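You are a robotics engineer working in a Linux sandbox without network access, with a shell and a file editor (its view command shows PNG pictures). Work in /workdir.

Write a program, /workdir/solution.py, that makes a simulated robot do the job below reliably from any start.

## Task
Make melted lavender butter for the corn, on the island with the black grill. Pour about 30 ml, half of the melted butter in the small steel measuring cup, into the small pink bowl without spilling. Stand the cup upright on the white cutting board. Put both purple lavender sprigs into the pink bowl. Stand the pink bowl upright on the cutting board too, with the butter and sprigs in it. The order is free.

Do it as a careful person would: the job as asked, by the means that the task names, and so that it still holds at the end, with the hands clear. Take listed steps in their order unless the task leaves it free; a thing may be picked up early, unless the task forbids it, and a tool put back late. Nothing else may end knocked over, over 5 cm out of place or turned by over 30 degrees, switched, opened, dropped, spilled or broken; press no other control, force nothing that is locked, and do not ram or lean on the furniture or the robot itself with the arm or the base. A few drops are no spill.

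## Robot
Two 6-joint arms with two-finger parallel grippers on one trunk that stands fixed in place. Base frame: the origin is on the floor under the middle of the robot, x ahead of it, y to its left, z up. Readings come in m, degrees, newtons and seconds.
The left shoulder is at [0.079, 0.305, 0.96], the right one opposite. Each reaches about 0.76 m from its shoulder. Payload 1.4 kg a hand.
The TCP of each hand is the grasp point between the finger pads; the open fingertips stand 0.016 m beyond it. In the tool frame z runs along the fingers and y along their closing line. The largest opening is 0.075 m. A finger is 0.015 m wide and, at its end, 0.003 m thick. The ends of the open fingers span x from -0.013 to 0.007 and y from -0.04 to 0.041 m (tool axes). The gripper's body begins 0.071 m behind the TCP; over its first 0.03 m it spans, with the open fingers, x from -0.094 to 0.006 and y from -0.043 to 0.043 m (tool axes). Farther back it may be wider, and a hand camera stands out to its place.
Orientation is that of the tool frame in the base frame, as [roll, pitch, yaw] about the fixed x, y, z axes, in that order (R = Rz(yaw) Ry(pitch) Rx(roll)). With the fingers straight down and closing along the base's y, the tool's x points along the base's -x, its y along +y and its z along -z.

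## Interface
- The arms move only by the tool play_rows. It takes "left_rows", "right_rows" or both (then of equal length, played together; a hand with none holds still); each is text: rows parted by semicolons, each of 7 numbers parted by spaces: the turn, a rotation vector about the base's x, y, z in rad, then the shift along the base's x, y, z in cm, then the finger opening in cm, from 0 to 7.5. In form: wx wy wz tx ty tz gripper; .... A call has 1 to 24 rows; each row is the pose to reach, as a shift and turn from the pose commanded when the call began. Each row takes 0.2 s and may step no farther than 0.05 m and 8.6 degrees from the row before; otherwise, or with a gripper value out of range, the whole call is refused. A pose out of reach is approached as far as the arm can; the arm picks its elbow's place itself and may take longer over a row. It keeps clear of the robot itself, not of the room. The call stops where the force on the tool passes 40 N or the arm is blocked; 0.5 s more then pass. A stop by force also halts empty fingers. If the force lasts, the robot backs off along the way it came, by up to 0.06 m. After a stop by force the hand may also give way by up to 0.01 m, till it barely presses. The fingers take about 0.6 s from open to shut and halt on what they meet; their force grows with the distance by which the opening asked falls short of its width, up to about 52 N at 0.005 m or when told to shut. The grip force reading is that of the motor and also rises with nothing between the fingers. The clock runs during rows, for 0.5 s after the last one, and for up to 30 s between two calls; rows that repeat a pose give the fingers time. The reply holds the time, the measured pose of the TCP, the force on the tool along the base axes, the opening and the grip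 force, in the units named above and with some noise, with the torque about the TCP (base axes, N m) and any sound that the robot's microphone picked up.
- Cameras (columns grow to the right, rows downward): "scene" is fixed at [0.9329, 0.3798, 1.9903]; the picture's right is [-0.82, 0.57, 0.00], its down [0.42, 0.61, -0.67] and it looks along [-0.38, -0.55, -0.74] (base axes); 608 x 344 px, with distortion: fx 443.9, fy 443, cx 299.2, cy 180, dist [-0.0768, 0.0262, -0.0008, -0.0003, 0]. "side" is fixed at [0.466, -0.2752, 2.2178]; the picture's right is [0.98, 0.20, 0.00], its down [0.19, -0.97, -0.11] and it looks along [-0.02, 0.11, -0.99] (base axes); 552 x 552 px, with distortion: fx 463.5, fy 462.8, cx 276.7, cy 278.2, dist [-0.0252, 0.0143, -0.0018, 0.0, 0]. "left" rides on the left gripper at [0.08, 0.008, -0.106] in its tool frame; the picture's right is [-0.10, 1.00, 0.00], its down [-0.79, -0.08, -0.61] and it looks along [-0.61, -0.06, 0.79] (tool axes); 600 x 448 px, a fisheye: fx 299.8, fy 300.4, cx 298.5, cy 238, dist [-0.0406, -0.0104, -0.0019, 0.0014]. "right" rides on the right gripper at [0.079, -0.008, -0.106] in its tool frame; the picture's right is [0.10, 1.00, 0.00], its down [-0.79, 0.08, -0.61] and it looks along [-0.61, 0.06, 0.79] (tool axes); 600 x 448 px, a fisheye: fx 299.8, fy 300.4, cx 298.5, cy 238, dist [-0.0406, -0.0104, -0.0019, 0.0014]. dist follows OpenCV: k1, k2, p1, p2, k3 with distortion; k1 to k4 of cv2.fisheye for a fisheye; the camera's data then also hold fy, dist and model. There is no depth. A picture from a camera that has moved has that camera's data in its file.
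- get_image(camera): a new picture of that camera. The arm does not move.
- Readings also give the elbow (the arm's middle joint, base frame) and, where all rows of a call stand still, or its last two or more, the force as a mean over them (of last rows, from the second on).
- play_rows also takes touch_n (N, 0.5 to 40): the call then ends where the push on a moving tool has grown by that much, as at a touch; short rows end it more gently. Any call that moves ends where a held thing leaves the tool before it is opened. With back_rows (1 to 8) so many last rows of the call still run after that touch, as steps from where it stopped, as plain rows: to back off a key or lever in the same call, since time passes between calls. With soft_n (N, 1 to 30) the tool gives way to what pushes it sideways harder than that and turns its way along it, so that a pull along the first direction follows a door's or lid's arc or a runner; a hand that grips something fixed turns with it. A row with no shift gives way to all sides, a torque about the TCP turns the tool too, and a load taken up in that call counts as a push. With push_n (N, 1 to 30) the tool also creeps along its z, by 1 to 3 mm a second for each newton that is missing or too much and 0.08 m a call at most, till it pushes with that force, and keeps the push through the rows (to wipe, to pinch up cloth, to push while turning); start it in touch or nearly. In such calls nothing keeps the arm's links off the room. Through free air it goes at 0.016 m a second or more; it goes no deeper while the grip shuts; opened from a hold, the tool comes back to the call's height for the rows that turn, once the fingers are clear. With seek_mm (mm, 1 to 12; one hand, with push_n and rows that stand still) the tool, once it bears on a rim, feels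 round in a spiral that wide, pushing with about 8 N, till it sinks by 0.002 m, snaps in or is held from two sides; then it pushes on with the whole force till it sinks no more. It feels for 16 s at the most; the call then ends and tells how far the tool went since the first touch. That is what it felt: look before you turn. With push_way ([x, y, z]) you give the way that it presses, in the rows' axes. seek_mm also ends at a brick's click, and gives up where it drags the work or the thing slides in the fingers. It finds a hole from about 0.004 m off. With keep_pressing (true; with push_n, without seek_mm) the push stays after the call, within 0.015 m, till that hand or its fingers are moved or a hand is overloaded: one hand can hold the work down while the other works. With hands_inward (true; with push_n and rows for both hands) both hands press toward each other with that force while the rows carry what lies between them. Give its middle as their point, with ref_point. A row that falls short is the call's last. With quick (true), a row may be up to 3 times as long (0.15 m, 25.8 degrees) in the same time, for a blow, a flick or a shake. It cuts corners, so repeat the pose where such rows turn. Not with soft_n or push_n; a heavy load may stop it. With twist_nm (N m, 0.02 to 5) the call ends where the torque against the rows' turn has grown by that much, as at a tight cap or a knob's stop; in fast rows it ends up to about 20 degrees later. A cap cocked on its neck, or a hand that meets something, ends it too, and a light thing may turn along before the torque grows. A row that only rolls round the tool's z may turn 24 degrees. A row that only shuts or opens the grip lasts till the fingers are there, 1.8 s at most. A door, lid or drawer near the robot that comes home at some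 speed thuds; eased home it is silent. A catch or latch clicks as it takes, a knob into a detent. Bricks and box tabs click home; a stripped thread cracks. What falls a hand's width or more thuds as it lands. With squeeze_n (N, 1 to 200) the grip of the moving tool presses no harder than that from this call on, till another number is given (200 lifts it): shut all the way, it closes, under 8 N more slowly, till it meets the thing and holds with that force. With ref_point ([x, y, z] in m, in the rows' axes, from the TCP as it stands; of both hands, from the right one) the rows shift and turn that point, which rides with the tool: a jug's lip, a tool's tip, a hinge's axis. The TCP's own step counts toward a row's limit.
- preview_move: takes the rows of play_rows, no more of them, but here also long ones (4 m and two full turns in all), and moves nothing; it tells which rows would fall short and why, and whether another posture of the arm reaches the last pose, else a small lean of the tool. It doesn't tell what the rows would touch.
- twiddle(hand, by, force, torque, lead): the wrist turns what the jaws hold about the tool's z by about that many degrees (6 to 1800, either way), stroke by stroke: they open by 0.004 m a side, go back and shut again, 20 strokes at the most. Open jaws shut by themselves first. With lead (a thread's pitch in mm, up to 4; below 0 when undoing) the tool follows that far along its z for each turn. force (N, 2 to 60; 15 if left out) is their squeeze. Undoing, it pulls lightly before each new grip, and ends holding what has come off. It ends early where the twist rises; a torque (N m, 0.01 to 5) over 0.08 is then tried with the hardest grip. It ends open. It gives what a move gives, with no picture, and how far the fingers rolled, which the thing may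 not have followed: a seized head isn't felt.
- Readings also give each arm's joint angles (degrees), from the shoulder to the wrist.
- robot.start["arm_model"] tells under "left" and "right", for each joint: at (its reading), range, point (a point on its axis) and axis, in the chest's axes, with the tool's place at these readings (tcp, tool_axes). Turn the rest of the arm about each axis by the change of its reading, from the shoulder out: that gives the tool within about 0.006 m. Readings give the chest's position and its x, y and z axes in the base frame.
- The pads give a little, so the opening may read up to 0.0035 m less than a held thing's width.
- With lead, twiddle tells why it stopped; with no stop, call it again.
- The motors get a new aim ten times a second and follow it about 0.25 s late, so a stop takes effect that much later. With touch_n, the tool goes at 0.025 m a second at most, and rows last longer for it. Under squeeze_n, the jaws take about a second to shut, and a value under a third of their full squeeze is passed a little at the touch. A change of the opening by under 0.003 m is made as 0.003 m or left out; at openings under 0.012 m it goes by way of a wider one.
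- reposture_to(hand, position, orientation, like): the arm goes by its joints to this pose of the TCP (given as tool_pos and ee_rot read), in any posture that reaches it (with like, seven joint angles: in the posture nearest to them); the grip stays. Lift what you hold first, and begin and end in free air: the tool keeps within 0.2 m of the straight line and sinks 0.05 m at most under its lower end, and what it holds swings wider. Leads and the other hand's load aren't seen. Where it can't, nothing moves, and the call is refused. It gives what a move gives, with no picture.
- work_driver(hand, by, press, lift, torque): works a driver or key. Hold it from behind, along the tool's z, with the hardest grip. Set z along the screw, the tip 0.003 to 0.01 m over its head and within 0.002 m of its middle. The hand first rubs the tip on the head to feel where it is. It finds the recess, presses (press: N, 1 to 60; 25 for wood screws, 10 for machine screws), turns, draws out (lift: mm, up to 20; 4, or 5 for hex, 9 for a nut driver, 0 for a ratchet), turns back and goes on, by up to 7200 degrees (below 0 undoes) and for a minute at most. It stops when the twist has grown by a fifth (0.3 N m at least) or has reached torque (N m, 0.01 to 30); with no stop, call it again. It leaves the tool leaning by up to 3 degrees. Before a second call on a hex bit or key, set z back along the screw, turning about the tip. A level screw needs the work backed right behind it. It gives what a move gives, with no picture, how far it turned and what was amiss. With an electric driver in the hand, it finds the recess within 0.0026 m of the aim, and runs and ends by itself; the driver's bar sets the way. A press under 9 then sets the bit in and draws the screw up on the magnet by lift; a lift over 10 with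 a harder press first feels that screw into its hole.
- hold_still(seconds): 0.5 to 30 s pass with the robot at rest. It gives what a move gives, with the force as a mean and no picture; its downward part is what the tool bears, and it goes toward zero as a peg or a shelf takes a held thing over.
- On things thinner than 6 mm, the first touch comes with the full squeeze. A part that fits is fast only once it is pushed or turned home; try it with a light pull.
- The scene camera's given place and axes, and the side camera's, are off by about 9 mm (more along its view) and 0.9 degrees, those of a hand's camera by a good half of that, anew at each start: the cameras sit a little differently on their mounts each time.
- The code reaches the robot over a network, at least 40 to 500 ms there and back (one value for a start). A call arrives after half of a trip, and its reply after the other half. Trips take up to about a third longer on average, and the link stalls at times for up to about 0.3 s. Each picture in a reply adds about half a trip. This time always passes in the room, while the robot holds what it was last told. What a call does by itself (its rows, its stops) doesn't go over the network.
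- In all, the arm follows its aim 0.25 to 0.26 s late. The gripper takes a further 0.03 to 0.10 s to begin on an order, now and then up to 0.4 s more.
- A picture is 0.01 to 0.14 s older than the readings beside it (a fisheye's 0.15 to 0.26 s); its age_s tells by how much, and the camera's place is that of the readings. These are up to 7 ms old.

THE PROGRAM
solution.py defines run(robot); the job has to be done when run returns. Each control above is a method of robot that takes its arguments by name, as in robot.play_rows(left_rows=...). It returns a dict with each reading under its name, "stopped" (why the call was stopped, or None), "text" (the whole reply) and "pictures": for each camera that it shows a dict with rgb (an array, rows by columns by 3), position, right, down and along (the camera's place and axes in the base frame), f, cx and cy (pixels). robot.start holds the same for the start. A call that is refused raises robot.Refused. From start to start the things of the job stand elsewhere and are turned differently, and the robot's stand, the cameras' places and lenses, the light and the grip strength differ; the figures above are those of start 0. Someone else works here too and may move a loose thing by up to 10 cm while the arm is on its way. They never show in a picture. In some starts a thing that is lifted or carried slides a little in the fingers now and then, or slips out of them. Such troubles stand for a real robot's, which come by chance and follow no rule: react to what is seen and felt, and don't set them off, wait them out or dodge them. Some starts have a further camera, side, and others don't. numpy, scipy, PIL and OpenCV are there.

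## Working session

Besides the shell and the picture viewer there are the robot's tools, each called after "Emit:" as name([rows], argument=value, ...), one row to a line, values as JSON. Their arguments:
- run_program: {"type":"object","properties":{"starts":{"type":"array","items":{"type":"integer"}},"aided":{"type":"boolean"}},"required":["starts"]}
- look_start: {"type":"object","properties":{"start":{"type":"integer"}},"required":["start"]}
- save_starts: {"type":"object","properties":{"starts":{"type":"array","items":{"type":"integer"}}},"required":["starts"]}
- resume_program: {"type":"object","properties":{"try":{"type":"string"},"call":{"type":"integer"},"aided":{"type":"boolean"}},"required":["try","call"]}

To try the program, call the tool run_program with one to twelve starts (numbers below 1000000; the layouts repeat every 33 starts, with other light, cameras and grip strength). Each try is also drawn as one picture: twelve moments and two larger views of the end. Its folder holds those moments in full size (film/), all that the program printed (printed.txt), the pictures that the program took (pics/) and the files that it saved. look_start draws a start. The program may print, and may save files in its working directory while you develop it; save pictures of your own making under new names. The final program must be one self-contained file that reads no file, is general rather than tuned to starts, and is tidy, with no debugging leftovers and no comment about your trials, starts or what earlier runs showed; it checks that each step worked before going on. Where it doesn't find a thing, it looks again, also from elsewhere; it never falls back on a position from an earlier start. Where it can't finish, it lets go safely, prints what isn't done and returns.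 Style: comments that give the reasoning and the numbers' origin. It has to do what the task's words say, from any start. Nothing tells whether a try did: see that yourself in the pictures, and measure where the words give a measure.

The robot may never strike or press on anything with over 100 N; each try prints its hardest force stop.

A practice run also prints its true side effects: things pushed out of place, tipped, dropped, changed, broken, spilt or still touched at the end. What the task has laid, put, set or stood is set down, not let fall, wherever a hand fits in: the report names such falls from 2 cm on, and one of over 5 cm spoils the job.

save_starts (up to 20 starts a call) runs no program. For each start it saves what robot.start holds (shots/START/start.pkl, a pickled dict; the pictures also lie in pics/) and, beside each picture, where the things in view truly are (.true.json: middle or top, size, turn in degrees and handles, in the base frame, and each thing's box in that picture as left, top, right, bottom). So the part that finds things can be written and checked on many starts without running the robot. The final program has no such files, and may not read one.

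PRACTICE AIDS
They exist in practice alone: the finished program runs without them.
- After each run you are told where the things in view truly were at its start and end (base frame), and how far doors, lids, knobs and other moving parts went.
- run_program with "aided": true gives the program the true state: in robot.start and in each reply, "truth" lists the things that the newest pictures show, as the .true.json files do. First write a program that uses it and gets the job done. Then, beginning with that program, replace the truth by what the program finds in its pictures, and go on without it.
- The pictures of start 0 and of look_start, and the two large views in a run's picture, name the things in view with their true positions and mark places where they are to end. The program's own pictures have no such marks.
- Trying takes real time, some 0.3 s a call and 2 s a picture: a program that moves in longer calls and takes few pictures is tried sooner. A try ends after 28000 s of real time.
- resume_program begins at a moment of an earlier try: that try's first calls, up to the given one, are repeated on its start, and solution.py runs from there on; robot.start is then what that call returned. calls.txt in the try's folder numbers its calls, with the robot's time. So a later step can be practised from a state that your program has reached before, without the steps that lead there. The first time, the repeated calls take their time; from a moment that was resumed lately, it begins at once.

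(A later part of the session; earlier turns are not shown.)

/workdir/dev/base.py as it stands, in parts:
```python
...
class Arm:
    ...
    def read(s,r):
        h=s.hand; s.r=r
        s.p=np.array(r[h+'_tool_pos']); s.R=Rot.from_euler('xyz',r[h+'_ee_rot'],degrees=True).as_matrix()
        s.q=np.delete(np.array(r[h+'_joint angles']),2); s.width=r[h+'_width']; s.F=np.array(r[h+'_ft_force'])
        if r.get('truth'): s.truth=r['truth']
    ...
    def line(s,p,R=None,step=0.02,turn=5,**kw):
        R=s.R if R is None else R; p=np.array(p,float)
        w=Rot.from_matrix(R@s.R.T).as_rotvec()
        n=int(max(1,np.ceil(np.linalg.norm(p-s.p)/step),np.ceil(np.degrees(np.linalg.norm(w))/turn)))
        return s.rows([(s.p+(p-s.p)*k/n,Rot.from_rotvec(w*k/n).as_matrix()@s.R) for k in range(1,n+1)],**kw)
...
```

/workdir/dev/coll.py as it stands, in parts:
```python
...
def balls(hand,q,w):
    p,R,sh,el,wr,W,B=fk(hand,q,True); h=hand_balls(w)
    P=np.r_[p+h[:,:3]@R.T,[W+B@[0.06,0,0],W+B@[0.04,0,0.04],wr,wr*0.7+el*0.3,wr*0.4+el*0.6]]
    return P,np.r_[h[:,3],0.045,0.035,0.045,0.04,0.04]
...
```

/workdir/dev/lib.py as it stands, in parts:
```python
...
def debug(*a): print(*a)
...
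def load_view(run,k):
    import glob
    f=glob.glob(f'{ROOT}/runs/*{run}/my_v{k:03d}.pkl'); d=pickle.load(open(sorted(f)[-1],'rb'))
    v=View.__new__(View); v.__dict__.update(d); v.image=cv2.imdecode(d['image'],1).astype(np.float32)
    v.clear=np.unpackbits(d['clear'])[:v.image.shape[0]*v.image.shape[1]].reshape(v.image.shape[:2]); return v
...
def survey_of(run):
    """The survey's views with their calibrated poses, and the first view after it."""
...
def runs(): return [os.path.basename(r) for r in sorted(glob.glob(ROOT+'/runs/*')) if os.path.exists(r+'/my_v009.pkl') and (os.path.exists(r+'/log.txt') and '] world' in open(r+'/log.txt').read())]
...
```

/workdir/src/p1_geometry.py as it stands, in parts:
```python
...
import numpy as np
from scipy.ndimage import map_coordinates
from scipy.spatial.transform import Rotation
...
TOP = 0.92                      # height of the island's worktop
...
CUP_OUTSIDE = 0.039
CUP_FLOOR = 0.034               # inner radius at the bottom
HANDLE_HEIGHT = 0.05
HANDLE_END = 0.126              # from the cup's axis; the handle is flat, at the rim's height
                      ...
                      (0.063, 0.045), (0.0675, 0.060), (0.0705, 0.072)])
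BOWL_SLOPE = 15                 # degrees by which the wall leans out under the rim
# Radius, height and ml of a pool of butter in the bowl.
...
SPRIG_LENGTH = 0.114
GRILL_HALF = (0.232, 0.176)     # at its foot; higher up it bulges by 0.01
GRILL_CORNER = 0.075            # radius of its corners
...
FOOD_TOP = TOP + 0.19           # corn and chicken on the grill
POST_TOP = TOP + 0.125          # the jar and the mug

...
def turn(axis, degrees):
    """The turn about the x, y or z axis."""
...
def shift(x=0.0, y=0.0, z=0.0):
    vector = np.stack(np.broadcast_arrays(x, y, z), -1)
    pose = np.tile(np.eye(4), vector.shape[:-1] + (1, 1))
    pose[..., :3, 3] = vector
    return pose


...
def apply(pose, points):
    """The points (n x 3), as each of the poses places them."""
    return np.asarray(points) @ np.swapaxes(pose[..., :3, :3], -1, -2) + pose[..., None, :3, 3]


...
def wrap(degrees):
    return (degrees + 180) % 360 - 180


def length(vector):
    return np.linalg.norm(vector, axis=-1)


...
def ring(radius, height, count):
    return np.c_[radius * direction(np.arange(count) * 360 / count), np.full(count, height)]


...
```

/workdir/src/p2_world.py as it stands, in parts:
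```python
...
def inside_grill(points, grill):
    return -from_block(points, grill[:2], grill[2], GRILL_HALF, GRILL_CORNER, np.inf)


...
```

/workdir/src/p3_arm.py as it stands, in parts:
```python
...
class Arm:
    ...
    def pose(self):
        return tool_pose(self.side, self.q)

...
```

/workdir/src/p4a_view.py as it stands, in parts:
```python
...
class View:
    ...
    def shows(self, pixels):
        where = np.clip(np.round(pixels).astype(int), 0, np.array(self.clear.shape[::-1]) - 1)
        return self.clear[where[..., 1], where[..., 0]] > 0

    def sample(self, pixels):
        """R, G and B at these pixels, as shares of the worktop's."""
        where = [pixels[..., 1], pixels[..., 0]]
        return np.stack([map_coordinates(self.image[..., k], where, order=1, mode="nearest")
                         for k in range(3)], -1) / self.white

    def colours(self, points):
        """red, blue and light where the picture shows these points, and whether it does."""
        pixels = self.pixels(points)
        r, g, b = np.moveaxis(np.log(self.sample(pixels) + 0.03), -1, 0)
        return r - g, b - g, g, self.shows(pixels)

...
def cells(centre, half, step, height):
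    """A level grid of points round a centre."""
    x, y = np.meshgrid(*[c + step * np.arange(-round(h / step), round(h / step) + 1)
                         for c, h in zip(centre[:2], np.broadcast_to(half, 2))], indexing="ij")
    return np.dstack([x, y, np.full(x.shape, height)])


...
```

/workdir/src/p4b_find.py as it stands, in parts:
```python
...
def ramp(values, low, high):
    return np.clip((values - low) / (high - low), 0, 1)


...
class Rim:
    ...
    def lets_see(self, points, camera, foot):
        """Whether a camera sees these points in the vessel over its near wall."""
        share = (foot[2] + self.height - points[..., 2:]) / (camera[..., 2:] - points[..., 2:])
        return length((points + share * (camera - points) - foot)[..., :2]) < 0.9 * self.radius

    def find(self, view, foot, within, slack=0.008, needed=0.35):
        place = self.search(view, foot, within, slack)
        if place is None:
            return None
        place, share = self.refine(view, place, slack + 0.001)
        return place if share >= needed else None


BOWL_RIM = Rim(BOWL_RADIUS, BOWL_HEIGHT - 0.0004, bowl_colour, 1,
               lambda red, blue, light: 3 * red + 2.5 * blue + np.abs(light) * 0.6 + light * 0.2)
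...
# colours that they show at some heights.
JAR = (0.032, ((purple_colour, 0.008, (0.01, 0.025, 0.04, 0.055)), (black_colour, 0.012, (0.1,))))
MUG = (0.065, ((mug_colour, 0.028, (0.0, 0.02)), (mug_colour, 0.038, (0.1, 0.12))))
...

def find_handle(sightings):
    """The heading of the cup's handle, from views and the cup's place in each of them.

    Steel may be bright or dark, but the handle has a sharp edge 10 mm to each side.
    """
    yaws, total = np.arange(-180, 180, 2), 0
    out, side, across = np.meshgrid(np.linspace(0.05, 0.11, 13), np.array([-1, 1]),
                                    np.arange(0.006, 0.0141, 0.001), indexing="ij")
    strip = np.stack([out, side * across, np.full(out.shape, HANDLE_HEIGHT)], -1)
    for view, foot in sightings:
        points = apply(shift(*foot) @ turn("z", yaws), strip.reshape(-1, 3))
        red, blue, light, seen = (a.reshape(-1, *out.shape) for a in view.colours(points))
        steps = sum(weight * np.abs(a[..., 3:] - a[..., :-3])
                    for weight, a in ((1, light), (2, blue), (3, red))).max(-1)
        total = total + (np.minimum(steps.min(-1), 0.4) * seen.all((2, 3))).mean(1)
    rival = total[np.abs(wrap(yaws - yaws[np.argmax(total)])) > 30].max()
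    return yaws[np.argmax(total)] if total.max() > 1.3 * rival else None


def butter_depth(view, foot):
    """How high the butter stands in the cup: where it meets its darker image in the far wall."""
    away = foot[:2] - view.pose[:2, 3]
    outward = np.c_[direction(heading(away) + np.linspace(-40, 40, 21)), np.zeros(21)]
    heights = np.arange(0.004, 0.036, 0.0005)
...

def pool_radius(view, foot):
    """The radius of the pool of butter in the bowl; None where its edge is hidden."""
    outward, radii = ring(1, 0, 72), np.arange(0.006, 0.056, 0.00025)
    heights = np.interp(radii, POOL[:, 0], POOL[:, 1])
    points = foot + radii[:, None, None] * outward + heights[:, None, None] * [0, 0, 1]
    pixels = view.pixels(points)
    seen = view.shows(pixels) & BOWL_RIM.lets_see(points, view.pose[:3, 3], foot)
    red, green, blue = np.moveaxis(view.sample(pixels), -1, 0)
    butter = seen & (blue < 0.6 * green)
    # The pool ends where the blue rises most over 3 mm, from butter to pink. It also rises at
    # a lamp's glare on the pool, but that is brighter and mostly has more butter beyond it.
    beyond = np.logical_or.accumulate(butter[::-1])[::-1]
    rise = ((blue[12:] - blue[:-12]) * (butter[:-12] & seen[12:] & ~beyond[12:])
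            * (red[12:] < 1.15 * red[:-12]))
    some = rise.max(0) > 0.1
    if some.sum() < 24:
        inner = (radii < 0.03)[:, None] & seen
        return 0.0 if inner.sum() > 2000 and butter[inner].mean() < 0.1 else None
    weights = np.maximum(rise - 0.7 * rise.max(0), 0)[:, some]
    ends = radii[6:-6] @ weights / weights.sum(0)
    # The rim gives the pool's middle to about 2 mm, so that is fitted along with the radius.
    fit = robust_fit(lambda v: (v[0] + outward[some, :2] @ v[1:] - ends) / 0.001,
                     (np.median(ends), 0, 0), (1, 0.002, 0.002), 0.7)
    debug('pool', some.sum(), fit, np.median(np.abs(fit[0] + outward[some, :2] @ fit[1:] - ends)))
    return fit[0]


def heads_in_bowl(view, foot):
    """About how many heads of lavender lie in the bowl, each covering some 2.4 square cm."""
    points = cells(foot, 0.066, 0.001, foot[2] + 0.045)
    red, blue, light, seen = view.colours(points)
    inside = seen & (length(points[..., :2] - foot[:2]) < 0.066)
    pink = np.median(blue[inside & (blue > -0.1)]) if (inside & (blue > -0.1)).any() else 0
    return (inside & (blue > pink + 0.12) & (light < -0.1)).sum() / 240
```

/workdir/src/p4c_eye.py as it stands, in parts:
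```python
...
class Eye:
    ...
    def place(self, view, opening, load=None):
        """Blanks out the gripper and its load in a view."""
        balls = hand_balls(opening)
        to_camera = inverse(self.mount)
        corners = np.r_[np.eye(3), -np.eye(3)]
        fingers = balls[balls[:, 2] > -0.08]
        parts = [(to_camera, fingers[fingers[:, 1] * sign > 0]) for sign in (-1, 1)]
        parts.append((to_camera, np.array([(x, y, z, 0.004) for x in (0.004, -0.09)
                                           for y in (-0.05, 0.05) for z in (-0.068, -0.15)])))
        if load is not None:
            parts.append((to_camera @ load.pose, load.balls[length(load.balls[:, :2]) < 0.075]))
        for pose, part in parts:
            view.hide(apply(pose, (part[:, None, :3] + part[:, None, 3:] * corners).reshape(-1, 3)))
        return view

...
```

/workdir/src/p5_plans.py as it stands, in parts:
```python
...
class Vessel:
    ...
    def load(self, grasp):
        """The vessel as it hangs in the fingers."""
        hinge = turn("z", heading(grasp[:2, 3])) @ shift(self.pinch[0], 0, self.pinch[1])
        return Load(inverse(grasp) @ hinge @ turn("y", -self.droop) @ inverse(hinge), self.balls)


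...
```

```bash
cd /workdir; sed -n 331,660p src/p6_job.py; cat dev/build.py; cat dev/lib.py
```

```text
    def take(self, vessel, choose):
        arm, world = self.arm, self.world
        grasp = self.come_over(vessel, choose)
        pose = world.at[vessel.name]
        # The fingertips are just over the rim at 3 cm above the grasp: centre them there.
        arm.slide(pose @ vessel.above(grasp, 0.032), pace=STEADY)
        arm.slide(pose @ grasp, tries=2)
        debug('at grasp', (inverse(pose @ grasp) @ arm.pose)[:3, 3])
        if length((arm.pose - pose @ grasp)[:3, 3]) > 0.008:
            raise Trouble(f"the fingers do not get down on the {vessel.name}'s wall")
        arm.grip(0)
        debug('width', arm.width)
        if not EMPTY < arm.width < 0.011:
            raise Trouble(f"the fingers did not close on the {vessel.name}'s wall")
        self.held, arm.load = (vessel, world.at.pop(vessel.name)), vessel.load(grasp)
        arm.slide(shift(z=CARRY) @ pose @ inverse(arm.load.pose), 0.004, 5)
        debug('lifted', (inverse(pose) @ arm.pose @ arm.load.pose)[:3, 2:].T.ravel(), arm.width)

    def carry(self, goal):
        arm = self.arm
        arm.follow(arm.way_with_vessel(goal), STEADY)
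        arm.slide(goal @ inverse(arm.load.pose), 0.004)

    def stand(self, place):
        """Stands the held vessel at a place, lets go of it and takes the hand away."""
        arm, vessel = self.arm, self.held[0]
        self.carry(shift(z=CARRY) @ place)
        tool = place @ inverse(arm.load.pose)
        arm.slide(shift(z=0.012) @ tool, 0.003, 2)
        if not arm.press(tool[2, 3] - 0.025):
            raise Trouble(f"nothing bears the {vessel.name}")
        debug('stood', (inverse(place) @ arm.pose @ arm.load.pose)[:3, 2:].T.ravel(), arm.width)
        self.release()
        arm.rise(vessel.hover)

    def release(self):
        """Opens the fingers, and notes that a vessel that was in them is now under them."""
        arm = self.arm
        if self.held is not None:
            pose = arm.pose @ arm.load.pose
            self.world.at[self.held[0].name] = (shift(*pose[:2, 3], self.world.footing(pose[:3, 3]))
                                                @ turn("z", heading(pose[:2, 0])))
            if self.held[0] is CUP:
                self.scout.cup_sightings = []
        opening = 0.016 if self.held is None else STRADDLE
        self.held = arm.load = None
        arm.grip(max(opening, arm.opening))

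    def place_worth(self, vessel, load, keep_free=None):
        return board_places(self.arm, vessel, load, keep_free)[0].max(initial=-1)

    def stand_on_board(self, keep_free=None):
        arm, vessel = self.arm, self.held[0]
        worth, places = board_places(arm, vessel, arm.load, keep_free)
        if worth.max(initial=-1) < -0.02:
            raise Trouble(f"there is no place on the board for the {vessel.name}")
        # Of the good places, take one that needs little carrying and turning.
        now = arm.pose @ arm.load.pose
        way = length((places - now)[:, :2, 3]) + 0.002 * angle_between(places, now)
        best = np.argmax(worth - 0.004 * way)
        debug('place', vessel.name, worth[best], places[best][:2, 3], inside_board(places[best][:3, 3], self.world.board))
        self.stand(places[best])
        self.scout.locate(vessel)

    def bowl_grasp(self):
        def dislike(around):
            # A sprig that lies against the wall would come between it and the inner finger.
            return sum(0.006 * (np.abs(wrap(2 * (around - yaw))) < 50) for yaw in self.laid)

        return best_grasp(self.arm, BOWL, lambda load, _: self.place_worth(BOWL, load), dislike)

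    def bowl_spots(self):
        """Where on the board the bowl will be best stood, so that the cup can leave it room."""
        if self.on_board(BOWL):
            return None
        cup = self.world.at.pop("cup")
        try:
            worth, places = board_places(self.arm, BOWL, BOWL.load(self.bowl_grasp()))
            return np.unique(places[worth > worth.max(initial=-1) - 0.004, :2, 3].round(3), axis=0)
        except Trouble:
            return None
        finally:
            self.world.at["cup"] = cup

    def move_bowl(self):
        self.take(BOWL, self.bowl_grasp)
        self.stand_on_board()

    def move_cup(self):
        spots = self.bowl_spots()
        self.take(CUP, lambda: best_grasp(self.arm, CUP,
                                          lambda load, _: self.place_worth(CUP, load, spots),
                                          np.zeros_like))
        self.stand_on_board(spots)

    # -- pouring -----------------------------------------------------------------------------
    def pour(self):
        spots = self.bowl_spots()

        def worth_of(load, needed):
            worth = best_pour(self.eye, load)[0]
            return worth if worth < needed else min(worth, self.place_worth(CUP, load, spots))

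        self.take(CUP, lambda: best_grasp(self.arm, CUP, worth_of, np.zeros_like))
        # Above the bowl's rim, the cup is safe wherever someone may have put the bowl.
        self.arm.rise(BOWL_HEIGHT + 0.015 - CARRY)
        self.meter(*self.aim_cup())
        self.stand_on_board(spots)
        amounts = [ml for view, foot in self.scout.into_bowl(1)
                   if (ml := butter_in_bowl(view, foot)) is not None]
        debug('poured', self.poured, amounts, [butter_depth(*sighting) for sighting in self.scout.cup_sightings])
        self.poured = np.mean(amounts or [self.poured])

    def aim_cup(self):
        """Brings the lip over the bowl as it stands now; gives the pour's spout and heading."""
        for _ in range(3):
            bowl = self.world.at["bowl"]
            worth, spout, towards = best_pour(self.eye, self.arm.load)
            debug('pour', worth, spout, towards)
            if worth < -0.015:
                raise Trouble("the cup cannot be tipped over the bowl as it is held")
            self.carry(pouring_pose(bowl, spout, towards, TILTS[0]))
            if self.scout.spot(BOWL, self.eye.look()) is None:
                self.lost.add(BOWL)
                raise Trouble("the bowl is not under the cup")
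            debug('aim', (self.world.at["bowl"] - bowl)[:3, 3])
            if length((self.world.at["bowl"] - bowl)[:2, 3]) < MOVED:
                return spout, towards
        raise Trouble("the bowl does not stay in its place")

    def meter(self, spout, towards):
        """Tips the cup step by step till the pool in the bowl is as large as it should be."""
        arm, bowl = self.arm, self.world.at["bowl"]
        tilt, before = TILTS[0], self.poured

        def tip(to, pace):
            nonlocal tilt
            cups = pouring_pose(bowl, spout, towards, np.linspace(tilt, to, 12))
            path = arm.solve(cups @ inverse(arm.load.pose))
            tilt = to
            arm.follow(path + np.linspace(1, 0, 12)[:, None] * (arm.q - path[0]), pace)

        try:
            tip(38, (0.005, 1.5))
            while True:
                view = self.eye.look()
                foot = BOWL_RIM.find(view, bowl[:3, 3], 0.13, 0.004, 0.25)
                if foot is None or length(foot[:2] - bowl[:2, 3]) > 2 * MOVED:
                    self.lost.add(BOWL)
                    raise Trouble("the bowl is no longer under the cup")
                measured = butter_in_bowl(view, foot)
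                debug('meter', round(tilt, 1), round(float(np.degrees(np.arccos((arm.pose @ arm.load.pose)[2, 2]))), 1), measured, foot - bowl[:3, 3])
                if measured is None:
                    measured = max(self.poured, before + ML_PER_DEGREE * (tilt - 45 - before / ML_PER_DEGREE))
                flow, self.poured = measured - self.poured, measured
                # Butter runs on for some seconds after each step, and for one while tipping back.
                if self.poured + 0.5 * max(flow, 0) > WANTED - 0.7:
                    break
                if flow < 1:
                    if tilt >= TILTS[-1]:
                        break
                    step = np.clip(0.75 * (WANTED - self.poured) / ML_PER_DEGREE, 1.2, 4)
                    tip(min(tilt + step, TILTS[-1]), (0.005, 1.5))
                    arm.wait(1)
        finally:
            if arm.width > EMPTY:
                tip(TILTS[0], (0.01, 3.5))
        # Let the last drop fall while the lip is still over the bowl.
        arm.wait(2)

    # -- sprigs ------------------------------------------------------------------------------
    def sprig_plan(self):
        """Puts first a sprig that can be taken; gives the grasp, and the pull if it is a rake."""
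        sprigs = self.world.sprigs
        for _ in sprigs:
            if (plan := best_sprig_grasp(self.eye, sprigs[0], sprigs[1:])) is not None:
                return plan[1], None
            sprigs.reverse()
        return best_rake(self.eye, sprigs[0])

    def come_over_sprig(self):
        """Brings the fingers over a sprig as it lies now; gives the plan, or None if there is none."""
        arm, world, scout = self.arm, self.world, self.scout
        for _ in range(4):
            if not world.sprigs and not scout.locate_sprig():
                return None
            grasp, pull = self.sprig_plan()
            planned = world.sprigs[0]
            hover = arm.solve(over_sprig(arm, planned @ grasp))
            arm.opening = SPRIG_OPENING if pull is None else 0
            arm.go(hover)
            view = self.eye.look()
            scout.spot(BOWL, view)
            if not scout.spot_sprigs(view, 0.13):
                debug('not seen from hover')
                if not scout.locate_sprig():
                    return None
                arm.go(hover)
            sprig = world.sprigs[0]
            room = sprig_room(self.eye, sprig, grasp, arm.opening)[0]
            debug('hover sprig', (inverse(planned) @ sprig)[:3, 3], angle_between(planned, sprig), room, 'along skew pitch lean', np.r_[1000 * apply(grasp, [(0, 0, 0.016)])[0, 0], wrap(2 * heading(grasp[:2, 1]) - 180) / 2, -np.degrees(np.arcsin(grasp[2, :2]))].round(), pull)
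            if length((sprig - planned)[:2, 3]) < 2 * MOVED and room > 0:
                return grasp, pull
        raise Trouble("the sprig does not stay in its place")

    def move_sprig(self):
        arm, world = self.arm, self.world
        if (plan := self.come_over_sprig()) is None:
            # One that slipped out of the fingers may have fallen into the bowl.
            if self.count_sprigs() <= len(self.laid):
                raise Trouble("no loose sprig was found")
            self.laid.append(0)
            return
        (grasp, pull), sprig = plan, world.sprigs[0]
        tool = sprig @ grasp
        arm.slide(over_sprig(arm, tool, 0.35), 0.01, 1, STEADY)
        arm.slide(shift(z=0.014) @ tool, 0.0015)
        if not arm.press(tool[2, 3] - 0.012):
            raise Trouble("the fingers do not meet the worktop")
        debug('pressed', (inverse(sprig) @ arm.pose @ inverse(grasp))[:3, 3])
        if pull is not None:
            steps = np.outer(sprig[:3, :3] @ pull, np.linspace(0, 1, 15)[1:])
            arm.play(np.eye(4), shift(*steps), push_n=3, push_way=[0, 0, -1])
            debug('raked', (inverse(sprig) @ arm.pose @ inverse(grasp))[:3, 3])
            arm.rise(SPRIG_HOVER)
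            world.sprigs[0] = sprig @ shift(*pull)
            self.scout.locate_sprig()
            debug('now at', (inverse(sprig) @ world.sprigs[0])[:3, 3], angle_between(sprig, world.sprigs[0]))
            return
        # A leaning hand rests on one fingertip, which lifts as it closes: so press in between.
        arm.grip(0.013, 15)
        arm.press(tool[2, 3] - 0.012)
        arm.grip(0, 15)
        debug('width', arm.width)
        arm.load = held_sprig(grasp)
        arm.check_load()
        arm.rise(SPRIG_HOVER)
        self.lay_sprig()

    def lay_sprig(self):
        arm, world = self.arm, self.world
        for _ in range(3):
            bowl = world.at["bowl"]
            room, tool = best_release(arm, arm.load.pose, self.laid)
            if room < 0:
                raise Trouble("the hand does not get into the bowl")
            hover = arm.solve(shift(z=0.055) @ tool)
            arm.go(hover)
            if self.scout.spot(BOWL, self.eye.look()) is None:
                debug('bowl not seen')
                self.scout.locate(BOWL)
                arm.go(hover)
            moved = (world.at["bowl"] - bowl)[:3, 3]
            debug('over bowl', moved, room, arm.width)
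            if length(moved) < MOVED:
                break
        else:
            raise Trouble("the bowl does not stay in its place")
        arm.slide(shift(*moved + [0, 0, 0.035]) @ tool)
        arm.slide(shift(*moved) @ tool, tries=2)
        self.laid.append(heading((arm.pose @ arm.load.pose)[:2, 0]))
        world.sprigs.pop(0)
        self.release()
        arm.rise(0.06)

    # -- checking and recovering -------------------------------------------------------------
    def count_sprigs(self):
        """How many sprigs the bowl shows."""
        counts = [heads_in_bowl(view, foot) for view, foot in self.scout.into_bowl(2)]
        debug('heads', counts)
        return round(max(counts, default=0))

    def inspect(self):
        """Looks at everything once more; what is amiss then counts as not done."""
        world, scout = self.world, self.scout
        middle = (world.at["bowl"] + world.at["cup"])[:2, 3] / 2
        scout.find_board_again(scout.tour(scout.surround(middle, 0.2, 0), (0.3, 0.55), 2))
        scout.locate(CUP)
        scout.locate(BOWL)
        # One head may hide the other, so a sprig counts as missing only if it is found outside.
        if len(self.laid) > max(self.count_sprigs(), 1) and scout.locate_sprig():
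            self.laid.pop()
        debug('inspect', world.board, {k: (v[:3, 3], inside_board(v[:3, 3], world.board).round(3)) for k, v in world.at.items()})

    def attempt(self, action, *arguments):
        """Does one thing of a recovery, whose other things have to follow in any case."""
        try:
            action(*arguments)
        except self.troubles as trouble:
            print(f"While recovering: {trouble}.")
            debug('TROUBLE in recovery', trouble)

    def recover(self):
        """Stands down what the hand still holds, takes the hand up, and looks what has moved."""
        arm = self.arm
        lost, self.lost = self.lost, set()
        if self.held is not None:
            vessel, origin = self.held
            lost.add(vessel)
            # Low over its old place, the cup has only just been lifted, and goes straight back.
            near = length((arm.pose @ arm.load.pose - origin)[:2, 3]) < 0.03
            ways = (lambda: self.stand(origin), self.stand_on_board)
            for way in ways if near else ways[::-1]:
                if self.held is not None and arm.width > EMPTY:
                    self.attempt(way)
        if arm.load is not None and arm.width > EMPTY:
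            self.attempt(arm.press, TOP)
        self.attempt(self.release)
        self.attempt(arm.rise, max(TOP + 0.13 - arm.pose[2, 3], 0.02))
        for vessel in lost:
            self.attempt(self.scout.locate, vessel)


def run(robot):
    job = Job(robot)
    try:
        job.prepare()
    except job.troubles as trouble:
        print(f"Cannot begin: {trouble}.")
    else:
        job.work()
    for name in job.left_to_do().values():
        print(f"Not done: {name}.")
"""python3 dev/build.py [final]: joins src/ into solution.py; the practice build keeps the debug lines."""
import glob,sys,re
text=''.join(open(f).read() for f in sorted(glob.glob('/workdir/src/p*.py')))
if 'final' in sys.argv:
    text=''.join(l for l in text.splitlines(True) if not l.lstrip().startswith('debug('))
else:
    text+='''

import time as _time, pickle as _pickle
np.set_printoptions(precision=4,suppress=True,linewidth=250,legacy='1.25')
_T=[0,_time.process_time()]; _V=[]
def debug(*a): print(f'[{_T[0]:.0f}s cpu {_time.process_time()-_T[1]:.0f} v{len(_V)}]',*[round(float(x),4) if isinstance(x,float) else x for x in a],file=open('log.txt','a'))
_note=Arm.note
def _n(self,reply): _note(self,reply); _T[0]=reply['t']
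Arm.note=_n
_look=Eye.look
def _l(self):
    v=_look(self); c=copy.copy(v); c.image=v.image.astype(np.uint8); d=dict(c.__dict__,width=self.arm.width,tool=self.arm.pose,load=None if self.arm.load is None else self.arm.load.pose,at=dict(self.arm.world.at),sprigs=list(self.arm.world.sprigs),board=self.arm.world.board,grill=self.arm.world.grill,mount=self.mount,offsets=self.arm.offsets,side=self.arm.side,posts=self.arm.world.posts)
    d['image']=cv2.imencode('.png',c.image)[1]; d['clear']=np.packbits(v.clear); _pickle.dump(d,open(f'my_v{len(_V):03d}.pkl','wb')); _V.append(0); return v
Eye.look=_l
'''
open('/workdir/solution.py','w').write(text)
import glob,os,sys,json,pickle,time
ROOT='/workdir'
def debug(*a): print(*a)
for _f in sorted(glob.glob(ROOT+'/src/p*.py')):
    exec(compile(open(_f).read(),_f,'exec'))
np.set_printoptions(precision=4,suppress=True,linewidth=170)
def truth_of(s):
    th={}
    for f in glob.glob(f'{ROOT}/shots/{s}/pics/*.true.json'):
        for t in json.load(open(f))['things']: th[(t['name'],tuple(t.get('centre',t.get('top'))))]=t
    return list(th.values())
def world_of(truth):
    g=lambda n:[t for t in truth if t['name']==n]
    w=World(); B=np.array(g('cutting board')[0].get('top',g('cutting board')[0].get('centre')))[:2]
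    w.board=np.r_[B,-0.5]; w.grill=np.r_[B+[-0.174,0.53],0]; w.edge=B[0]-0.42
    w.posts=[np.r_[B+[-0.191,-0.207],0.03,1.045],np.r_[B+[-0.1,-0.34],0.055,1.045]]
    c=g('measuring cup')[0]; w.cup=w.at['cup']=shift(*c['centre'][:2],c['foot_top_z'][0])@turn('z',c['yaw'])@shift(-0.0435); w.unsure=False
    b=g('small bowl')[0]; w.bowl=w.at['bowl']=shift(*b['centre'][:2],b['foot_top_z'][0])
    w.sprigs=[shift(*t['centre'])@turn('z',t['yaw']) for t in g('lavender sprig')]
    return w
def load_view(run,k):
    import glob
    f=glob.glob(f'{ROOT}/runs/*{run}/my_v{k:03d}.pkl'); d=pickle.load(open(sorted(f)[-1],'rb'))
    v=View.__new__(View); v.__dict__.update(d); v.image=cv2.imdecode(d['image'],1).astype(np.float32)
    v.clear=np.unpackbits(d['clear'])[:v.image.shape[0]*v.image.shape[1]].reshape(v.image.shape[:2]); return v
def draw(v,extra=()):
    im=np.ascontiguousarray(v.image[...,::-1].astype(np.uint8))
    def pts(P,c):
        for p in v.pixels(P): cv2.circle(im,tuple(np.round(p).astype(int)),1,c,-1)
    if 'bowl' in v.at: pts(apply(v.at['bowl'],ring(BOWL_RADIUS,BOWL_HEIGHT,24)),(255,0,255))
    if 'cup' in v.at: pts(apply(v.at['cup'],np.r_[ring(CUP_INSIDE,CUP_HEIGHT,16),[(x,0,0.05) for x in (0.06,0.09,0.126)]]),(255,0,0))
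    for s in v.sprigs: pts(apply(s,SPRIG_BALLS[[0,3,6],:3]),(0,0,255))
    for P in extra: pts(P,(0,255,0))
    return im
def show(run,ks,out='/tmp/show.png',cols=3,scale=0.75):
    ims=[]
    for k in ks:
        im=draw(load_view(run,k)); cv2.putText(im,f'{run} v{k}',(5,20),0,0.6,(255,255,255),2); ims.append(cv2.resize(im,None,fx=scale,fy=scale,interpolation=cv2.INTER_AREA))
    while len(ims)%cols: ims.append(0*ims[0])
    cv2.imwrite(out,np.vstack([np.hstack(ims[i:i+cols]) for i in range(0,len(ims),cols)]))
def survey_of(run):
    """The survey's views with their calibrated poses, and the first view after it."""
    log=open(sorted(glob.glob(f'{ROOT}/runs/*{run}'))[-1]+('/printed.txt' if run.startswith('012') else '/log.txt')).read().splitlines()
    n=int([l for l in log if '] world' in l][0].split(']')[0].split('v')[-1])
    after=load_view(run,n); views=[load_view(run,k) for k in range(n-9,n)]
    for v in views:
        v.pose=tool_pose(after.side,v.read_q+after.offsets)@after.mount
    white=balance(views[:7],cells((after.at['bowl']+after.at['cup'])[:2,3]/2,(0.14,0.25),0.01,TOP))
    return views,after
def runs(): return [os.path.basename(r) for r in sorted(glob.glob(ROOT+'/runs/*')) if os.path.exists(r+'/my_v009.pkl') and (os.path.exists(r+'/log.txt') and '] world' in open(r+'/log.txt').read())]
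def start_of(run): return int(run.split('start')[1])
```

```bash
cd /workdir; ls -t /tmp/*.py | head -20; ls -t dev/*.py | head; cat /tmp/dump_fn.py; ls runs
```

```text
/tmp/e1.py
/tmp/crops.py
/tmp/p1.py
/tmp/dump_held.py
/tmp/dump_cup.py
/tmp/dump_bowl.py
/tmp/dump_fn.py
/tmp/s3.py
/tmp/s4.py
/tmp/s2.py
/tmp/s1.py
/tmp/g31.py
/tmp/g.py
/tmp/v11.py
/tmp/v10.py
/tmp/v9.py
/tmp/v8.py
/tmp/v7.py
/tmp/v6.py
/tmp/v5.py
dev/p2tmp.py
dev/p1tmp.py
dev/lib.py
dev/mkexp.py
dev/build.py
dev/off.py
dev/exp2.py
dev/feas.py
dev/zoom.py
dev/errmodel2.py

def dump_plan(job, vessel, load, near, count=3000):
    arm, w = job.arm, job.world
    rnd = np.random.default_rng(1)
    dx, dy, z, yaw, ax = rnd.uniform((-0.15, -0.2, 0.14, -180, -180), (0.05, 0.2, 0.25, 180, 180), (count, 5)).T
    base = shift(near[0] + dx, near[1] + dy, TOP + z) @ turn('z', yaw)
    poses = (base @ shift(z=0.04) @ turn('z', ax))[:, None] @ turn('y', np.linspace(0, 100, 9)) @ (turn('z', -ax) @ shift(z=-0.04))[:, None]
    q = arm.solve(poses @ inverse(load.pose))
    ok = np.isfinite(q).all((1, 2)) & (arm.reach_left(q).min(1) > 3) & (np.abs(np.diff(q, axis=1)).max((1, 2)) < 35) & (base[:, 0, 3] > w.edge + 0.08)
    if not ok.any(): return -1, None
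    poses, q = poses[ok], q[ok]
    r = np.minimum(arm.room(q, SHUT, load).min(1), 0.03)
    if vessel is CUP:
        r -= 0.2 * np.maximum(0.2 - length(poses[:, -1, :2, 3] - w.at['bowl'][:2, 3]), 0)
    if arm.load is not None: r -= 0.00005 * np.abs(q[:, 0] - arm.q).max(1)
    return r.max(), poses[np.argmax(r)]

def dump(job, vessel):
    arm, w = job.arm, job.world
    w.edge = w.board[0] - 0.42
    near = w.at[vessel.name][:2, 3]
    job.take(vessel, (lambda: best_grasp(arm, vessel, lambda load, _: dump_plan(job, vessel, load, near)[0], np.zeros_like)))
    arm.rise(0.08)
    r, poses = dump_plan(job, vessel, arm.load, near, 20000)
    print('room', r)
    job.carry(poses[0])
    poses = np.concatenate([blend(a, b, np.linspace(0, 1, 4)[:-1]) for a, b in zip(poses, poses[1:])] + [poses[-1:]])
    path = arm.solve(poses @ inverse(arm.load.pose))
    arm.follow(path + np.linspace(1, 0, len(path))[:, None] * (arm.q - path[0]), (0.01, 3))
    arm.wait(15)
    job.eye.look()
003_start2
004_start0
005_start0
006_start10
006_start12
006_start5
007_start1
008_start5
009_start5
010_start5
011_start0
011_start12
011_start16
011_start2
011_start21
011_start31
011_start7
011_start9
012_start0
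013_start100
013_start101
013_start102
013_start103
013_start104
013_start105
014_start100
015_start100
016_start100
017_start101
017_start105
017_start115
017_start117
017_start125
018_start125
019_start125
020_start125
021_start125
022_start125
023_start125
024_start133
024_start136
024_start139
024_start142
024_start145
024_start148
024_start151
024_start154
```

```bash
cd /workdir; cat dev/p2tmp.py; echo ------; cat dev/p1tmp.py; echo -----; cat /tmp/crops.py; du -sh runs; df -h /workdir | tail -1
```

```text
from lib import *
import lib,glob,warnings,pickle
warnings.simplefilter('ignore')
lib.debug=lambda *a: None
for run in runs():
    s=run+' '; n=len(glob.glob(f'../runs/{run}/my_v*')); rows=[]
    for k in range(9,min(n,32)):
        v=load_view(run,k)
        if v.load is None or 'cup' in v.at: continue
        r=[BOWL_RIM.find(v,v.at['bowl'][:3,3],0.13,sl,nd) for sl,nd in ((0.004,0.25),(0.012,0.2))]
        rows.append([np.full(3,np.nan) if f is None else 1000*(f-v.at['bowl'][:3,3]) for f in r])
    if rows:
        rows=np.array(rows); print(s,len(rows),'none',np.isnan(rows[:,:,0]).sum(0),'first',rows[0,1].round(),'sd',np.nanstd(rows[2:,0],0).round(1),np.nanstd(rows[2:,1],0).round(1),'mean',np.nanmean(rows[2:,0],0).round(),np.nanmean(rows[2:,1],0).round())
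K=lambda tilt,R=0.035,H=0.047:(lambda x:1e6*(np.clip(H-(R-x)*np.tan(np.radians(tilt)),0,None)*2*np.sqrt(R*R-x*x)).sum()*(x[1]-x[0]))(np.linspace(-R,R,401))
print([(t,round(60-K(t-3),1)) for t in (46,46.7,50,54,58,62,66,70,80,92.9)])
------
from lib import *
import lib,glob,warnings,pickle
warnings.simplefilter('ignore')
lib.debug=lambda *a: None
print('false sprigs')
for run,ks in (('017_start101',range(42,54)),('017_start115',range(40,52)),('017_start125',range(40,52)),('017_start117',range(36,70))):
    for k in ks:
        v=load_view(run,k); near=np.r_[v.board[0]-0.23,v.board[1]+0.05,TOP]
        f=[(round(r,2),p[:2,3].round(3)) for r,p in find_sprigs(v,near,0.4) if inside_grill(p[:3,3],v.grill)<0 and not BOWL_RIM.lets_see(p[:3,3],v.pose[:3,3],v.at['bowl'][:3,3])]
        if f: print(run,k,f)
print('true sprigs in surveys')
for run in runs():
    views,after=survey_of(run); s=run
    F=[find_sprigs(v,after.at['bowl'][:3,3],0.35) for v in views]
    for sp in after.sprigs:
        s+=' | '+' '.join('%.2f'%max([r for r,p in f if length(p[:2,3]-sp[:2,3])<0.02],default=0) for f in F).replace('0.00','-').replace('0.','.')
    s+=' | false '+str([(round(float(r),2),i) for i,f in enumerate(F) for r,p in f if min(length(p[:2,3]-sp[:2,3]) for sp in after.sprigs)>0.02 and inside_grill(p[:3,3],after.grill)<0])
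    print(s)
-----
import sys; sys.path.insert(0,'/workdir/dev')
from lib import *
def bowls(items,size=300,cols=4,half=0.085,zoom=True):
    ims=[]
    for run,k in items:
        v=load_view(run,k); im=np.ascontiguousarray(v.image[...,::-1].astype(np.uint8))
        P=v.pixels(apply(v.at['bowl'],np.r_[ring(half,BOWL_HEIGHT,16),ring(0.04,0,8)])); c=(P.min(0)+P.max(0))/2; h=np.ptp(P,axis=0).max()/2
        s=size/(2*h); M=np.array([[s,0,size/2-s*c[0]],[0,s,size/2-s*c[1]]]); im=cv2.warpAffine(im,M,(size,size),flags=cv2.INTER_CUBIC)
        cv2.putText(im,f'{run[:3]} {run[-3:]} v{k}',(5,20),0,0.6,(255,255,255),2); ims.append(im)
    while len(ims)%cols: ims.append(0*ims[0])
    cv2.imwrite('/tmp/show.png',np.vstack([np.hstack(ims[i:i+cols]) for i in range(0,len(ims),cols)]))
1.3G	runs
/dev/vda        252G  3.2G   79G   4% /
```

```bash
cd /workdir; cp -r src /tmp/src_ctx5; python3 - <<'EOF'
import re
def sub(path, old, new, count=1):
    t=open(path).read()
    assert t.count(old)>=1, (path, old[:60])
    assert count!=1 or t.count(old)==1, ('many', path, old[:60])
    open(path,'w').write(t.replace(old,new))
def between(path, a, b, new):
    t=open(path).read(); i=t.index(a); j=t.index(b,i) if b else len(t)
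    open(path,'w').write(t[:i]+new+t[j:])

p='src/p1_geometry.py'
between(p,'BOWL_SLOPE = 15','GRILL_HALF =','''# Radius, height and ml of a pool of butter in the bowl, as the bowl's shape gives them.
POOL = np.array([(0.0, 0.007, 0), (0.021, 0.008, 2.5), (0.026, 0.008, 6), (0.0307, 0.0105, 10.5),
                 (0.033, 0.012, 18), (0.035, 0.0127, 26), (0.0382, 0.015, 37), (0.044, 0.021, 65),
                 (0.056, 0.035, 170)])
''')
sub(p,'CUP_FLOOR = 0.034               # inner radius at the bottom\n','')
sub(p,'POST_TOP = TOP + 0.125 ','POST_TOP = TOP + 0.13  ')
sub(p,'from scipy.ndimage import map_coordinates','from scipy.ndimage import gaussian_filter1d, map_coordinates')

p='src/p4b_find.py'
between(p,'def find_handle(','def pool_radius(','''def find_handle(sightings):
    """The heading of the cup's handle, from views and the cup's place in each; None if unclear.

    Steel may be bright or dark, but the handle has a sharp edge 10 mm to each side.
    """
    yaws, total, count = np.arange(-180, 180, 2), 0, 0
    out, side, across = np.meshgrid(np.linspace(0.05, 0.11, 13), np.array([-1, 1]),
                                    np.arange(0.006, 0.0141, 0.001), indexing="ij")
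    strip = np.stack([out, side * across, np.full(out.shape, HANDLE_HEIGHT)], -1)
    for view, foot in sightings:
        points = apply(shift(*foot) @ turn("z", yaws), strip.reshape(-1, 3))
        red, blue, light, seen = (a.reshape(-1, *out.shape) for a in view.colours(points))
        steps = sum(weight * np.abs(a[..., 3:] - a[..., :-3])
                    for weight, a in ((1, light), (2, blue), (3, red))).max(-1)
        seen = seen.all((2, 3))
        total, count = total + (np.minimum(steps.min(-1), 0.4) * seen).sum(1), count + seen.sum(1)
    # The handle rates about 0.3, and what else lies beside the cup about half of that.
    rating = total / (count + 6)
    rival = rating[np.abs(wrap(yaws - yaws[np.argmax(rating)])) > 30].max()
    return yaws[np.argmax(rating)] if rating.max() > max(0.2, 1.3 * rival) else None


''')
between(p,'def heads_in_bowl(',None,'''def sprigs_in_bowl(view, foot):
    """How many sprigs lie in the bowl, up to two: each is a thin dark line on pink or yellow."""
    points = cells(foot, 0.08, 0.001, foot[2] + 0.03)
    pixels = view.pixels(points)
    inside = view.shows(pixels) & BOWL_RIM.lets_see(points, view.pose[:3, 3], foot)
    # Bowl and butter are both bright in red. Glare is cut off, or its borders would seem dark.
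    red = np.clip(view.sample(pixels)[..., 0] * 120, 1, 255).astype(np.uint8)
    red = np.minimum(np.log(red), np.log(cv2.medianBlur(red, 21)) + 0.05).astype(np.float32)
    marks = ramp(cv2.morphologyEx(red, cv2.MORPH_BLACKHAT, np.ones((11, 11))), 0.1, 0.2) * inside
    marks, middle, ratings = marks.astype(np.float32), (len(points) - 1) / 2, []
    for _ in range(2):
        lines = []
        for yaw in range(0, 180, 2):
            turning = cv2.getRotationMatrix2D((middle, middle), yaw, 1)
            turned = cv2.dilate(cv2.warpAffine(marks, turning, marks.shape), np.ones((3, 1)))
            means = cv2.blur(turned, (71, 1), borderType=cv2.BORDER_CONSTANT)
            lines.append((means.max(), np.argmax(means.max(1)), turning))
        rating, row, turning = max(lines, key=lambda line: line[0])
        rows = np.dstack([*np.indices(marks.shape)[::-1], np.ones(marks.shape)]) @ turning[1]
        marks[np.abs(rows - row) < 5] = 0
        ratings.append(rating)
    debug('lines', np.array(ratings))
    # A sprig marks most of a line of 71 mm; what is left of the first one marks about a third.
    return sum(rating > 0.5 for rating in ratings)
''')
sub(p,'''JAR = (0.032, (''','''JAR = (0.04, (''')

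p='src/p4c_eye.py'
sub(p,'''            parts.append((to_camera @ load.pose, load.balls[length(load.balls[:, :2]) < 0.075]))
''','''            # One outline round both a cup and its handle would also hide what lies beside them.
            far = length(load.balls[:, :2]) > 0.045
            parts += [(to_camera @ load.pose, load.balls[some]) for some in (far, ~far)]
''')
EOF
cat > dev/t_lines.py <<'EOF'
from lib import *
import lib,warnings
warnings.simplefilter('ignore')
out=[]
lib.debug=lambda *a: out.append(a[1])
for run in runs():
    if not run.startswith(('012','013','017')): continue
    log=open(f'../runs/{run}/log.txt').read().splitlines()
    for l in log:
        if '] heads' in l or '] poured' in l or '] hover bowl' in l or '] over bowl' in l:
            k=int(l.split(']')[0].split('v')[-1])
            for j in ((k-2,k-1) if 'heads' in l else (k-1,)):
                v=load_view(run,j); f=BOWL_RIM.find(v,v.at['bowl'][:3,3],0.13,0.006)
                if f is None: print(run,j,'no rim'); continue
                t=time.time(); n=sprigs_in_bowl(v,f); print(run,j,l.split(']')[1][:11],n,out[-1].round(2),'%.2fs'%(time.time()-t))
EOF
cd dev; python3 t_lines.py
```

```text
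013_start100 24  over bowl  0 [0.2 0.1] 0.19s
013_start100 32  hover bowl 1 [0.99 0.17] 0.20s
013_start101 25  over bowl  0 [0.12 0.07] 0.19s
013_start101 32  hover bowl 1 [1.   0.33] 0.08s
013_start102 24  over bowl  0 [0.11 0.07] 0.09s
013_start102 26  over bowl  1 [0.96 0.18] 0.12s
013_start102 27  hover bowl 2 [0.96 0.7 ] 0.11s
013_start103 25  over bowl  0 [0.35 0.33] 0.11s
013_start103 27  over bowl  1 [0.88 0.44] 0.11s
013_start103 28  hover bowl 2 [1. 1.] 0.12s
013_start104 25  over bowl  0 [0.05 0.03] 0.12s
013_start104 27  over bowl  1 [0.74 0.11] 0.12s
013_start104 28  hover bowl 2 [1. 1.] 0.08s
013_start105 21  hover bowl 0 [0. 0.] 0.08s
017_start101 25  poured 31. 0 [0.01 0.  ] 0.09s
017_start101 27  over bowl  0 [0.2  0.03] 0.09s
017_start101 33  over bowl  1 [0.95 0.26] 0.07s
017_start101 34  hover bowl 2 [0.95 0.85] 0.08s
017_start101 40  heads [0.9 2 [1.   0.83] 0.12s
017_start101 41  heads [0.9 2 [1.   0.84] 0.09s
017_start105 33  poured 29. 0 [0.02 0.  ] 0.08s
017_start105 35  over bowl  0 [0.16 0.01] 0.08s
017_start105 39  over bowl  1 [0.96 0.27] 0.08s
017_start105 40  hover bowl 2 [1.   0.99] 0.08s
017_start105 46  heads [0.5 2 [1.  0.9] 0.08s
017_start105 47  heads [0.5 2 [1.   0.98] 0.08s
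017_start115 22  poured 33. 0 [0.03 0.  ] 0.07s
017_start115 24  over bowl  0 [0.1  0.05] 0.07s
017_start115 31  over bowl  1 [0.99 0.18] 0.07s
017_start115 32  hover bowl 2 [1.   0.82] 0.08s
017_start115 38  heads [0.8 2 [1.   0.78] 0.08s
017_start115 39  heads [0.8 2 [1.   0.82] 0.11s
017_start117 21  poured 26. 0 [0. 0.] 0.08s
017_start117 23  over bowl  0 [0.12 0.04] 0.07s
017_start117 27  over bowl  1 [1.   0.02] 0.07s
017_start117 28  hover bowl 2 [1.   0.61] 0.08s
017_start117 34  heads [1.2 2 [0.93 0.69] 0.08s
017_start117 35  heads [1.2 2 [0.93 0.9 ] 0.08s
017_start117 66  heads [1.1 2 [0.92 0.85] 0.08s
017_start117 67  heads [1.1 2 [0.93 0.82] 0.08s
017_start117 80  heads [1.1 2 [0.91 0.78] 0.08s
017_start117 81  heads [1.1 2 [0.95 0.77] 0.09s
017_start117 106  heads [1.1 2 [0.96 0.8 ] 0.09s
017_start117 107  heads [1.1 2 [0.98 0.79] 0.08s
017_start117 120  heads [1.2 2 [0.94 0.69] 0.07s
017_start117 121  heads [1.2 2 [0.9  0.84] 0.07s
017_start117 134  heads [1.3 2 [1. 1.] 0.07s
017_start117 135  heads [1.3 2 [0.99 0.86] 0.10s
017_start117 140  heads [1.3 2 [0.98 0.87] 0.08s
017_start117 141  heads [1.3 2 [0.96 0.92] 0.11s
017_start125 23  poured 26. 0 [0. 0.] 0.07s
017_start125 27  over bowl  0 [0.25 0.18] 0.09s
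017_start125 31  over bowl  1 [1.   0.17] 0.10s
017_start125 32  hover bowl 1 [1.   0.42] 0.09s
017_start125 38  heads [0.8 2 [0.98 0.86] 0.08s
017_start125 39  heads [0.8 2 [0.98 0.87] 0.11s
```

```bash
cd /workdir; cat > dev/ed.py <<'EOF'
def sub(path, old, new):
    path='/workdir/src/'+path; t=open(path).read()
    assert t.count(old)==1, (t.count(old), path, old[:80])
    open(path,'w').write(t.replace(old,new))
def between(path, a, b, new):
    path='/workdir/src/'+path; t=open(path).read(); assert t.count(a)==1,(t.count(a),a); i=t.index(a); j=t.index(b,i) if b else len(t)
    open(path,'w').write(t[:i]+new+t[j:])
P1,P2,P3,P4A,P4B,P4C,P5,P6='p1_geometry.py p2_world.py p3_arm.py p4a_view.py p4b_find.py p4c_eye.py p5_plans.py p6_job.py'.split()
EOF
cat > dev/t_posts.py <<'EOF'
from lib import *
import lib,warnings
warnings.simplefilter('ignore')
def maps(views, near, within, look):
    points, rating = cells(near, within, 0.008, TOP), 1
    for colour, radius, heights in look[1]:
        samples = points[:, :, None] + np.concatenate([ring(radius, z, 4) for z in heights])
        total = count = 0
        for view in views:
            *colours, seen = view.colours(samples)
            total, count = total + (seen * colour(*colours)).mean(-1), count + seen.mean(-1)
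        rating = rating * total / (count + 0.3)
    return points,rating
for run in runs():
    views,after=survey_of(run); s=run
    for look,off in ((JAR,(-0.191,-0.207)),(MUG,(-0.09,-0.358))):
        P,R=maps(views,after.board,0.45,look)
        near=length(P[...,:2]-after.board[:2]-off)<0.06
        ok=inside_grill(P,after.grill)<-0.1
        b=np.unravel_index(np.argmax(R*near),R.shape); r=np.unravel_index(np.argmax(R*~near*ok),R.shape)
        s+=f' | true {R[b]:.2f} at {((P[b][:2]-after.board[:2]-off)*1000).round()} rival {R[r]:.2f} at {(P[r][:2]-after.board[:2]).round(2)} cup {length(P[r][:2]-after.at["cup"][:2,3]):.2f}'
    print(s)
EOF
cd dev; python3 t_posts.py
```

```text
013_start100 | true 0.76 at [-1. -1.] rival 0.09 at [-0.15 -0.26] cup 0.18 | true 0.53 at [2. 6.] rival 0.26 at [-0.06 -0.41] cup 0.36
013_start101 | true 0.59 at [-9. -1.] rival 0.03 at [-0.24 -0.17] cup 0.22 | true 0.44 at [-6. 22.] rival 0.19 at [-0.03 -0.38] cup 0.50
013_start102 | true 0.77 at [-1. -1.] rival 0.28 at [-0.17 -0.27] cup 0.29 | true 0.38 at [  2. -18.] rival 0.30 at [-0.07 -0.42] cup 0.47
013_start103 | true 0.86 at [ 7. -1.] rival 0.16 at [-0.16 -0.26] cup 0.26 | true 0.39 at [-6. -2.] rival 0.23 at [-0.04 -0.4 ] cup 0.44
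013_start104 | true 0.77 at [-1.  7.] rival 0.07 at [-0.16 -0.26] cup 0.30 | true 0.50 at [-14.   6.] rival 0.24 at [-0.06 -0.42] cup 0.48
013_start105 | true 0.45 at [-1. -1.] rival 0.06 at [-0.23 -0.16] cup 0.16 | true 0.22 at [-6. 22.] rival 0.12 at [-0.02 -0.38] cup 0.45
017_start101 | true 0.57 at [-9. -1.] rival 0.02 at [-0.43 -0.1 ] cup 0.19 | true 0.45 at [-6. 22.] rival 0.20 at [-0.03 -0.38] cup 0.50
017_start105 | true 0.49 at [-1. -1.] rival 0.06 at [-0.23 -0.15] cup 0.15 | true 0.27 at [ 2. 22.] rival 0.12 at [-0.02 -0.38] cup 0.45
017_start115 | true 0.83 at [ 7. -1.] rival 0.16 at [-0.15 -0.26] cup 0.32 | true 0.46 at [-6.  6.] rival 0.22 at [-0.06 -0.41] cup 0.50
017_start117 | true 0.19 at [-1. -9.] rival 0.01 at [-0.44 -0.06] cup 0.18 | true 0.41 at [18.  6.] rival 0.16 at [-0.02 -0.35] cup 0.42
017_start125 | true 0.41 at [-9. -9.] rival 0.02 at [-0.34  0.22] cup 0.18 | true 0.47 at [10. 14.] rival 0.20 at [-0.02 -0.38] cup 0.50
024_start133 | true 0.77 at [-1. -1.] rival 0.17 at [-0.14 -0.25] cup 0.18 | true 0.53 at [-14.   6.] rival 0.30 at [-0.11 -0.42] cup 0.34
024_start136 | true 0.78 at [ 7. -9.] rival 0.10 at [-0.16 -0.26] cup 0.26 | true 0.51 at [  2. -18.] rival 0.39 at [-0.06 -0.41] cup 0.44
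024_start139 | true 0.69 at [-1. -1.] rival 0.17 at [-0.14 -0.25] cup 0.18 | true 0.41 at [2. 6.] rival 0.23 at [-0.03 -0.38] cup 0.36
024_start142 | true 0.37 at [-1. -9.] rival 0.04 at [-0.45 -0.26] cup 0.31 | true 0.59 at [2. 6.] rival 0.21 at [-0.04 -0.39] cup 0.44
024_start145 | true 0.84 at [ 7. -1.] rival 0.34 at [-0.15 -0.26] cup 0.26 | true 0.29 at [ 26. -26.] rival 0.16 at [-0.05 -0.41] cup 0.44
024_start148 | true 0.84 at [-1. -1.] rival 0.11 at [-0.14 -0.25] cup 0.32 | true 0.35 at [-14.   6.] rival 0.23 at [-0.07 -0.42] cup 0.50
024_start151 | true 0.86 at [-1. -1.] rival 0.11 at [-0.17 -0.26] cup 0.28 | true 0.43 at [-6.  6.] rival 0.20 at [-0.06 -0.41] cup 0.46
024_start154 | true 0.86 at [ 7. -1.] rival 0.23 at [-0.16 -0.26] cup 0.25 | true 0.35 at [ 18. -34.] rival 0.26 at [-0.06 -0.41] cup 0.42
```

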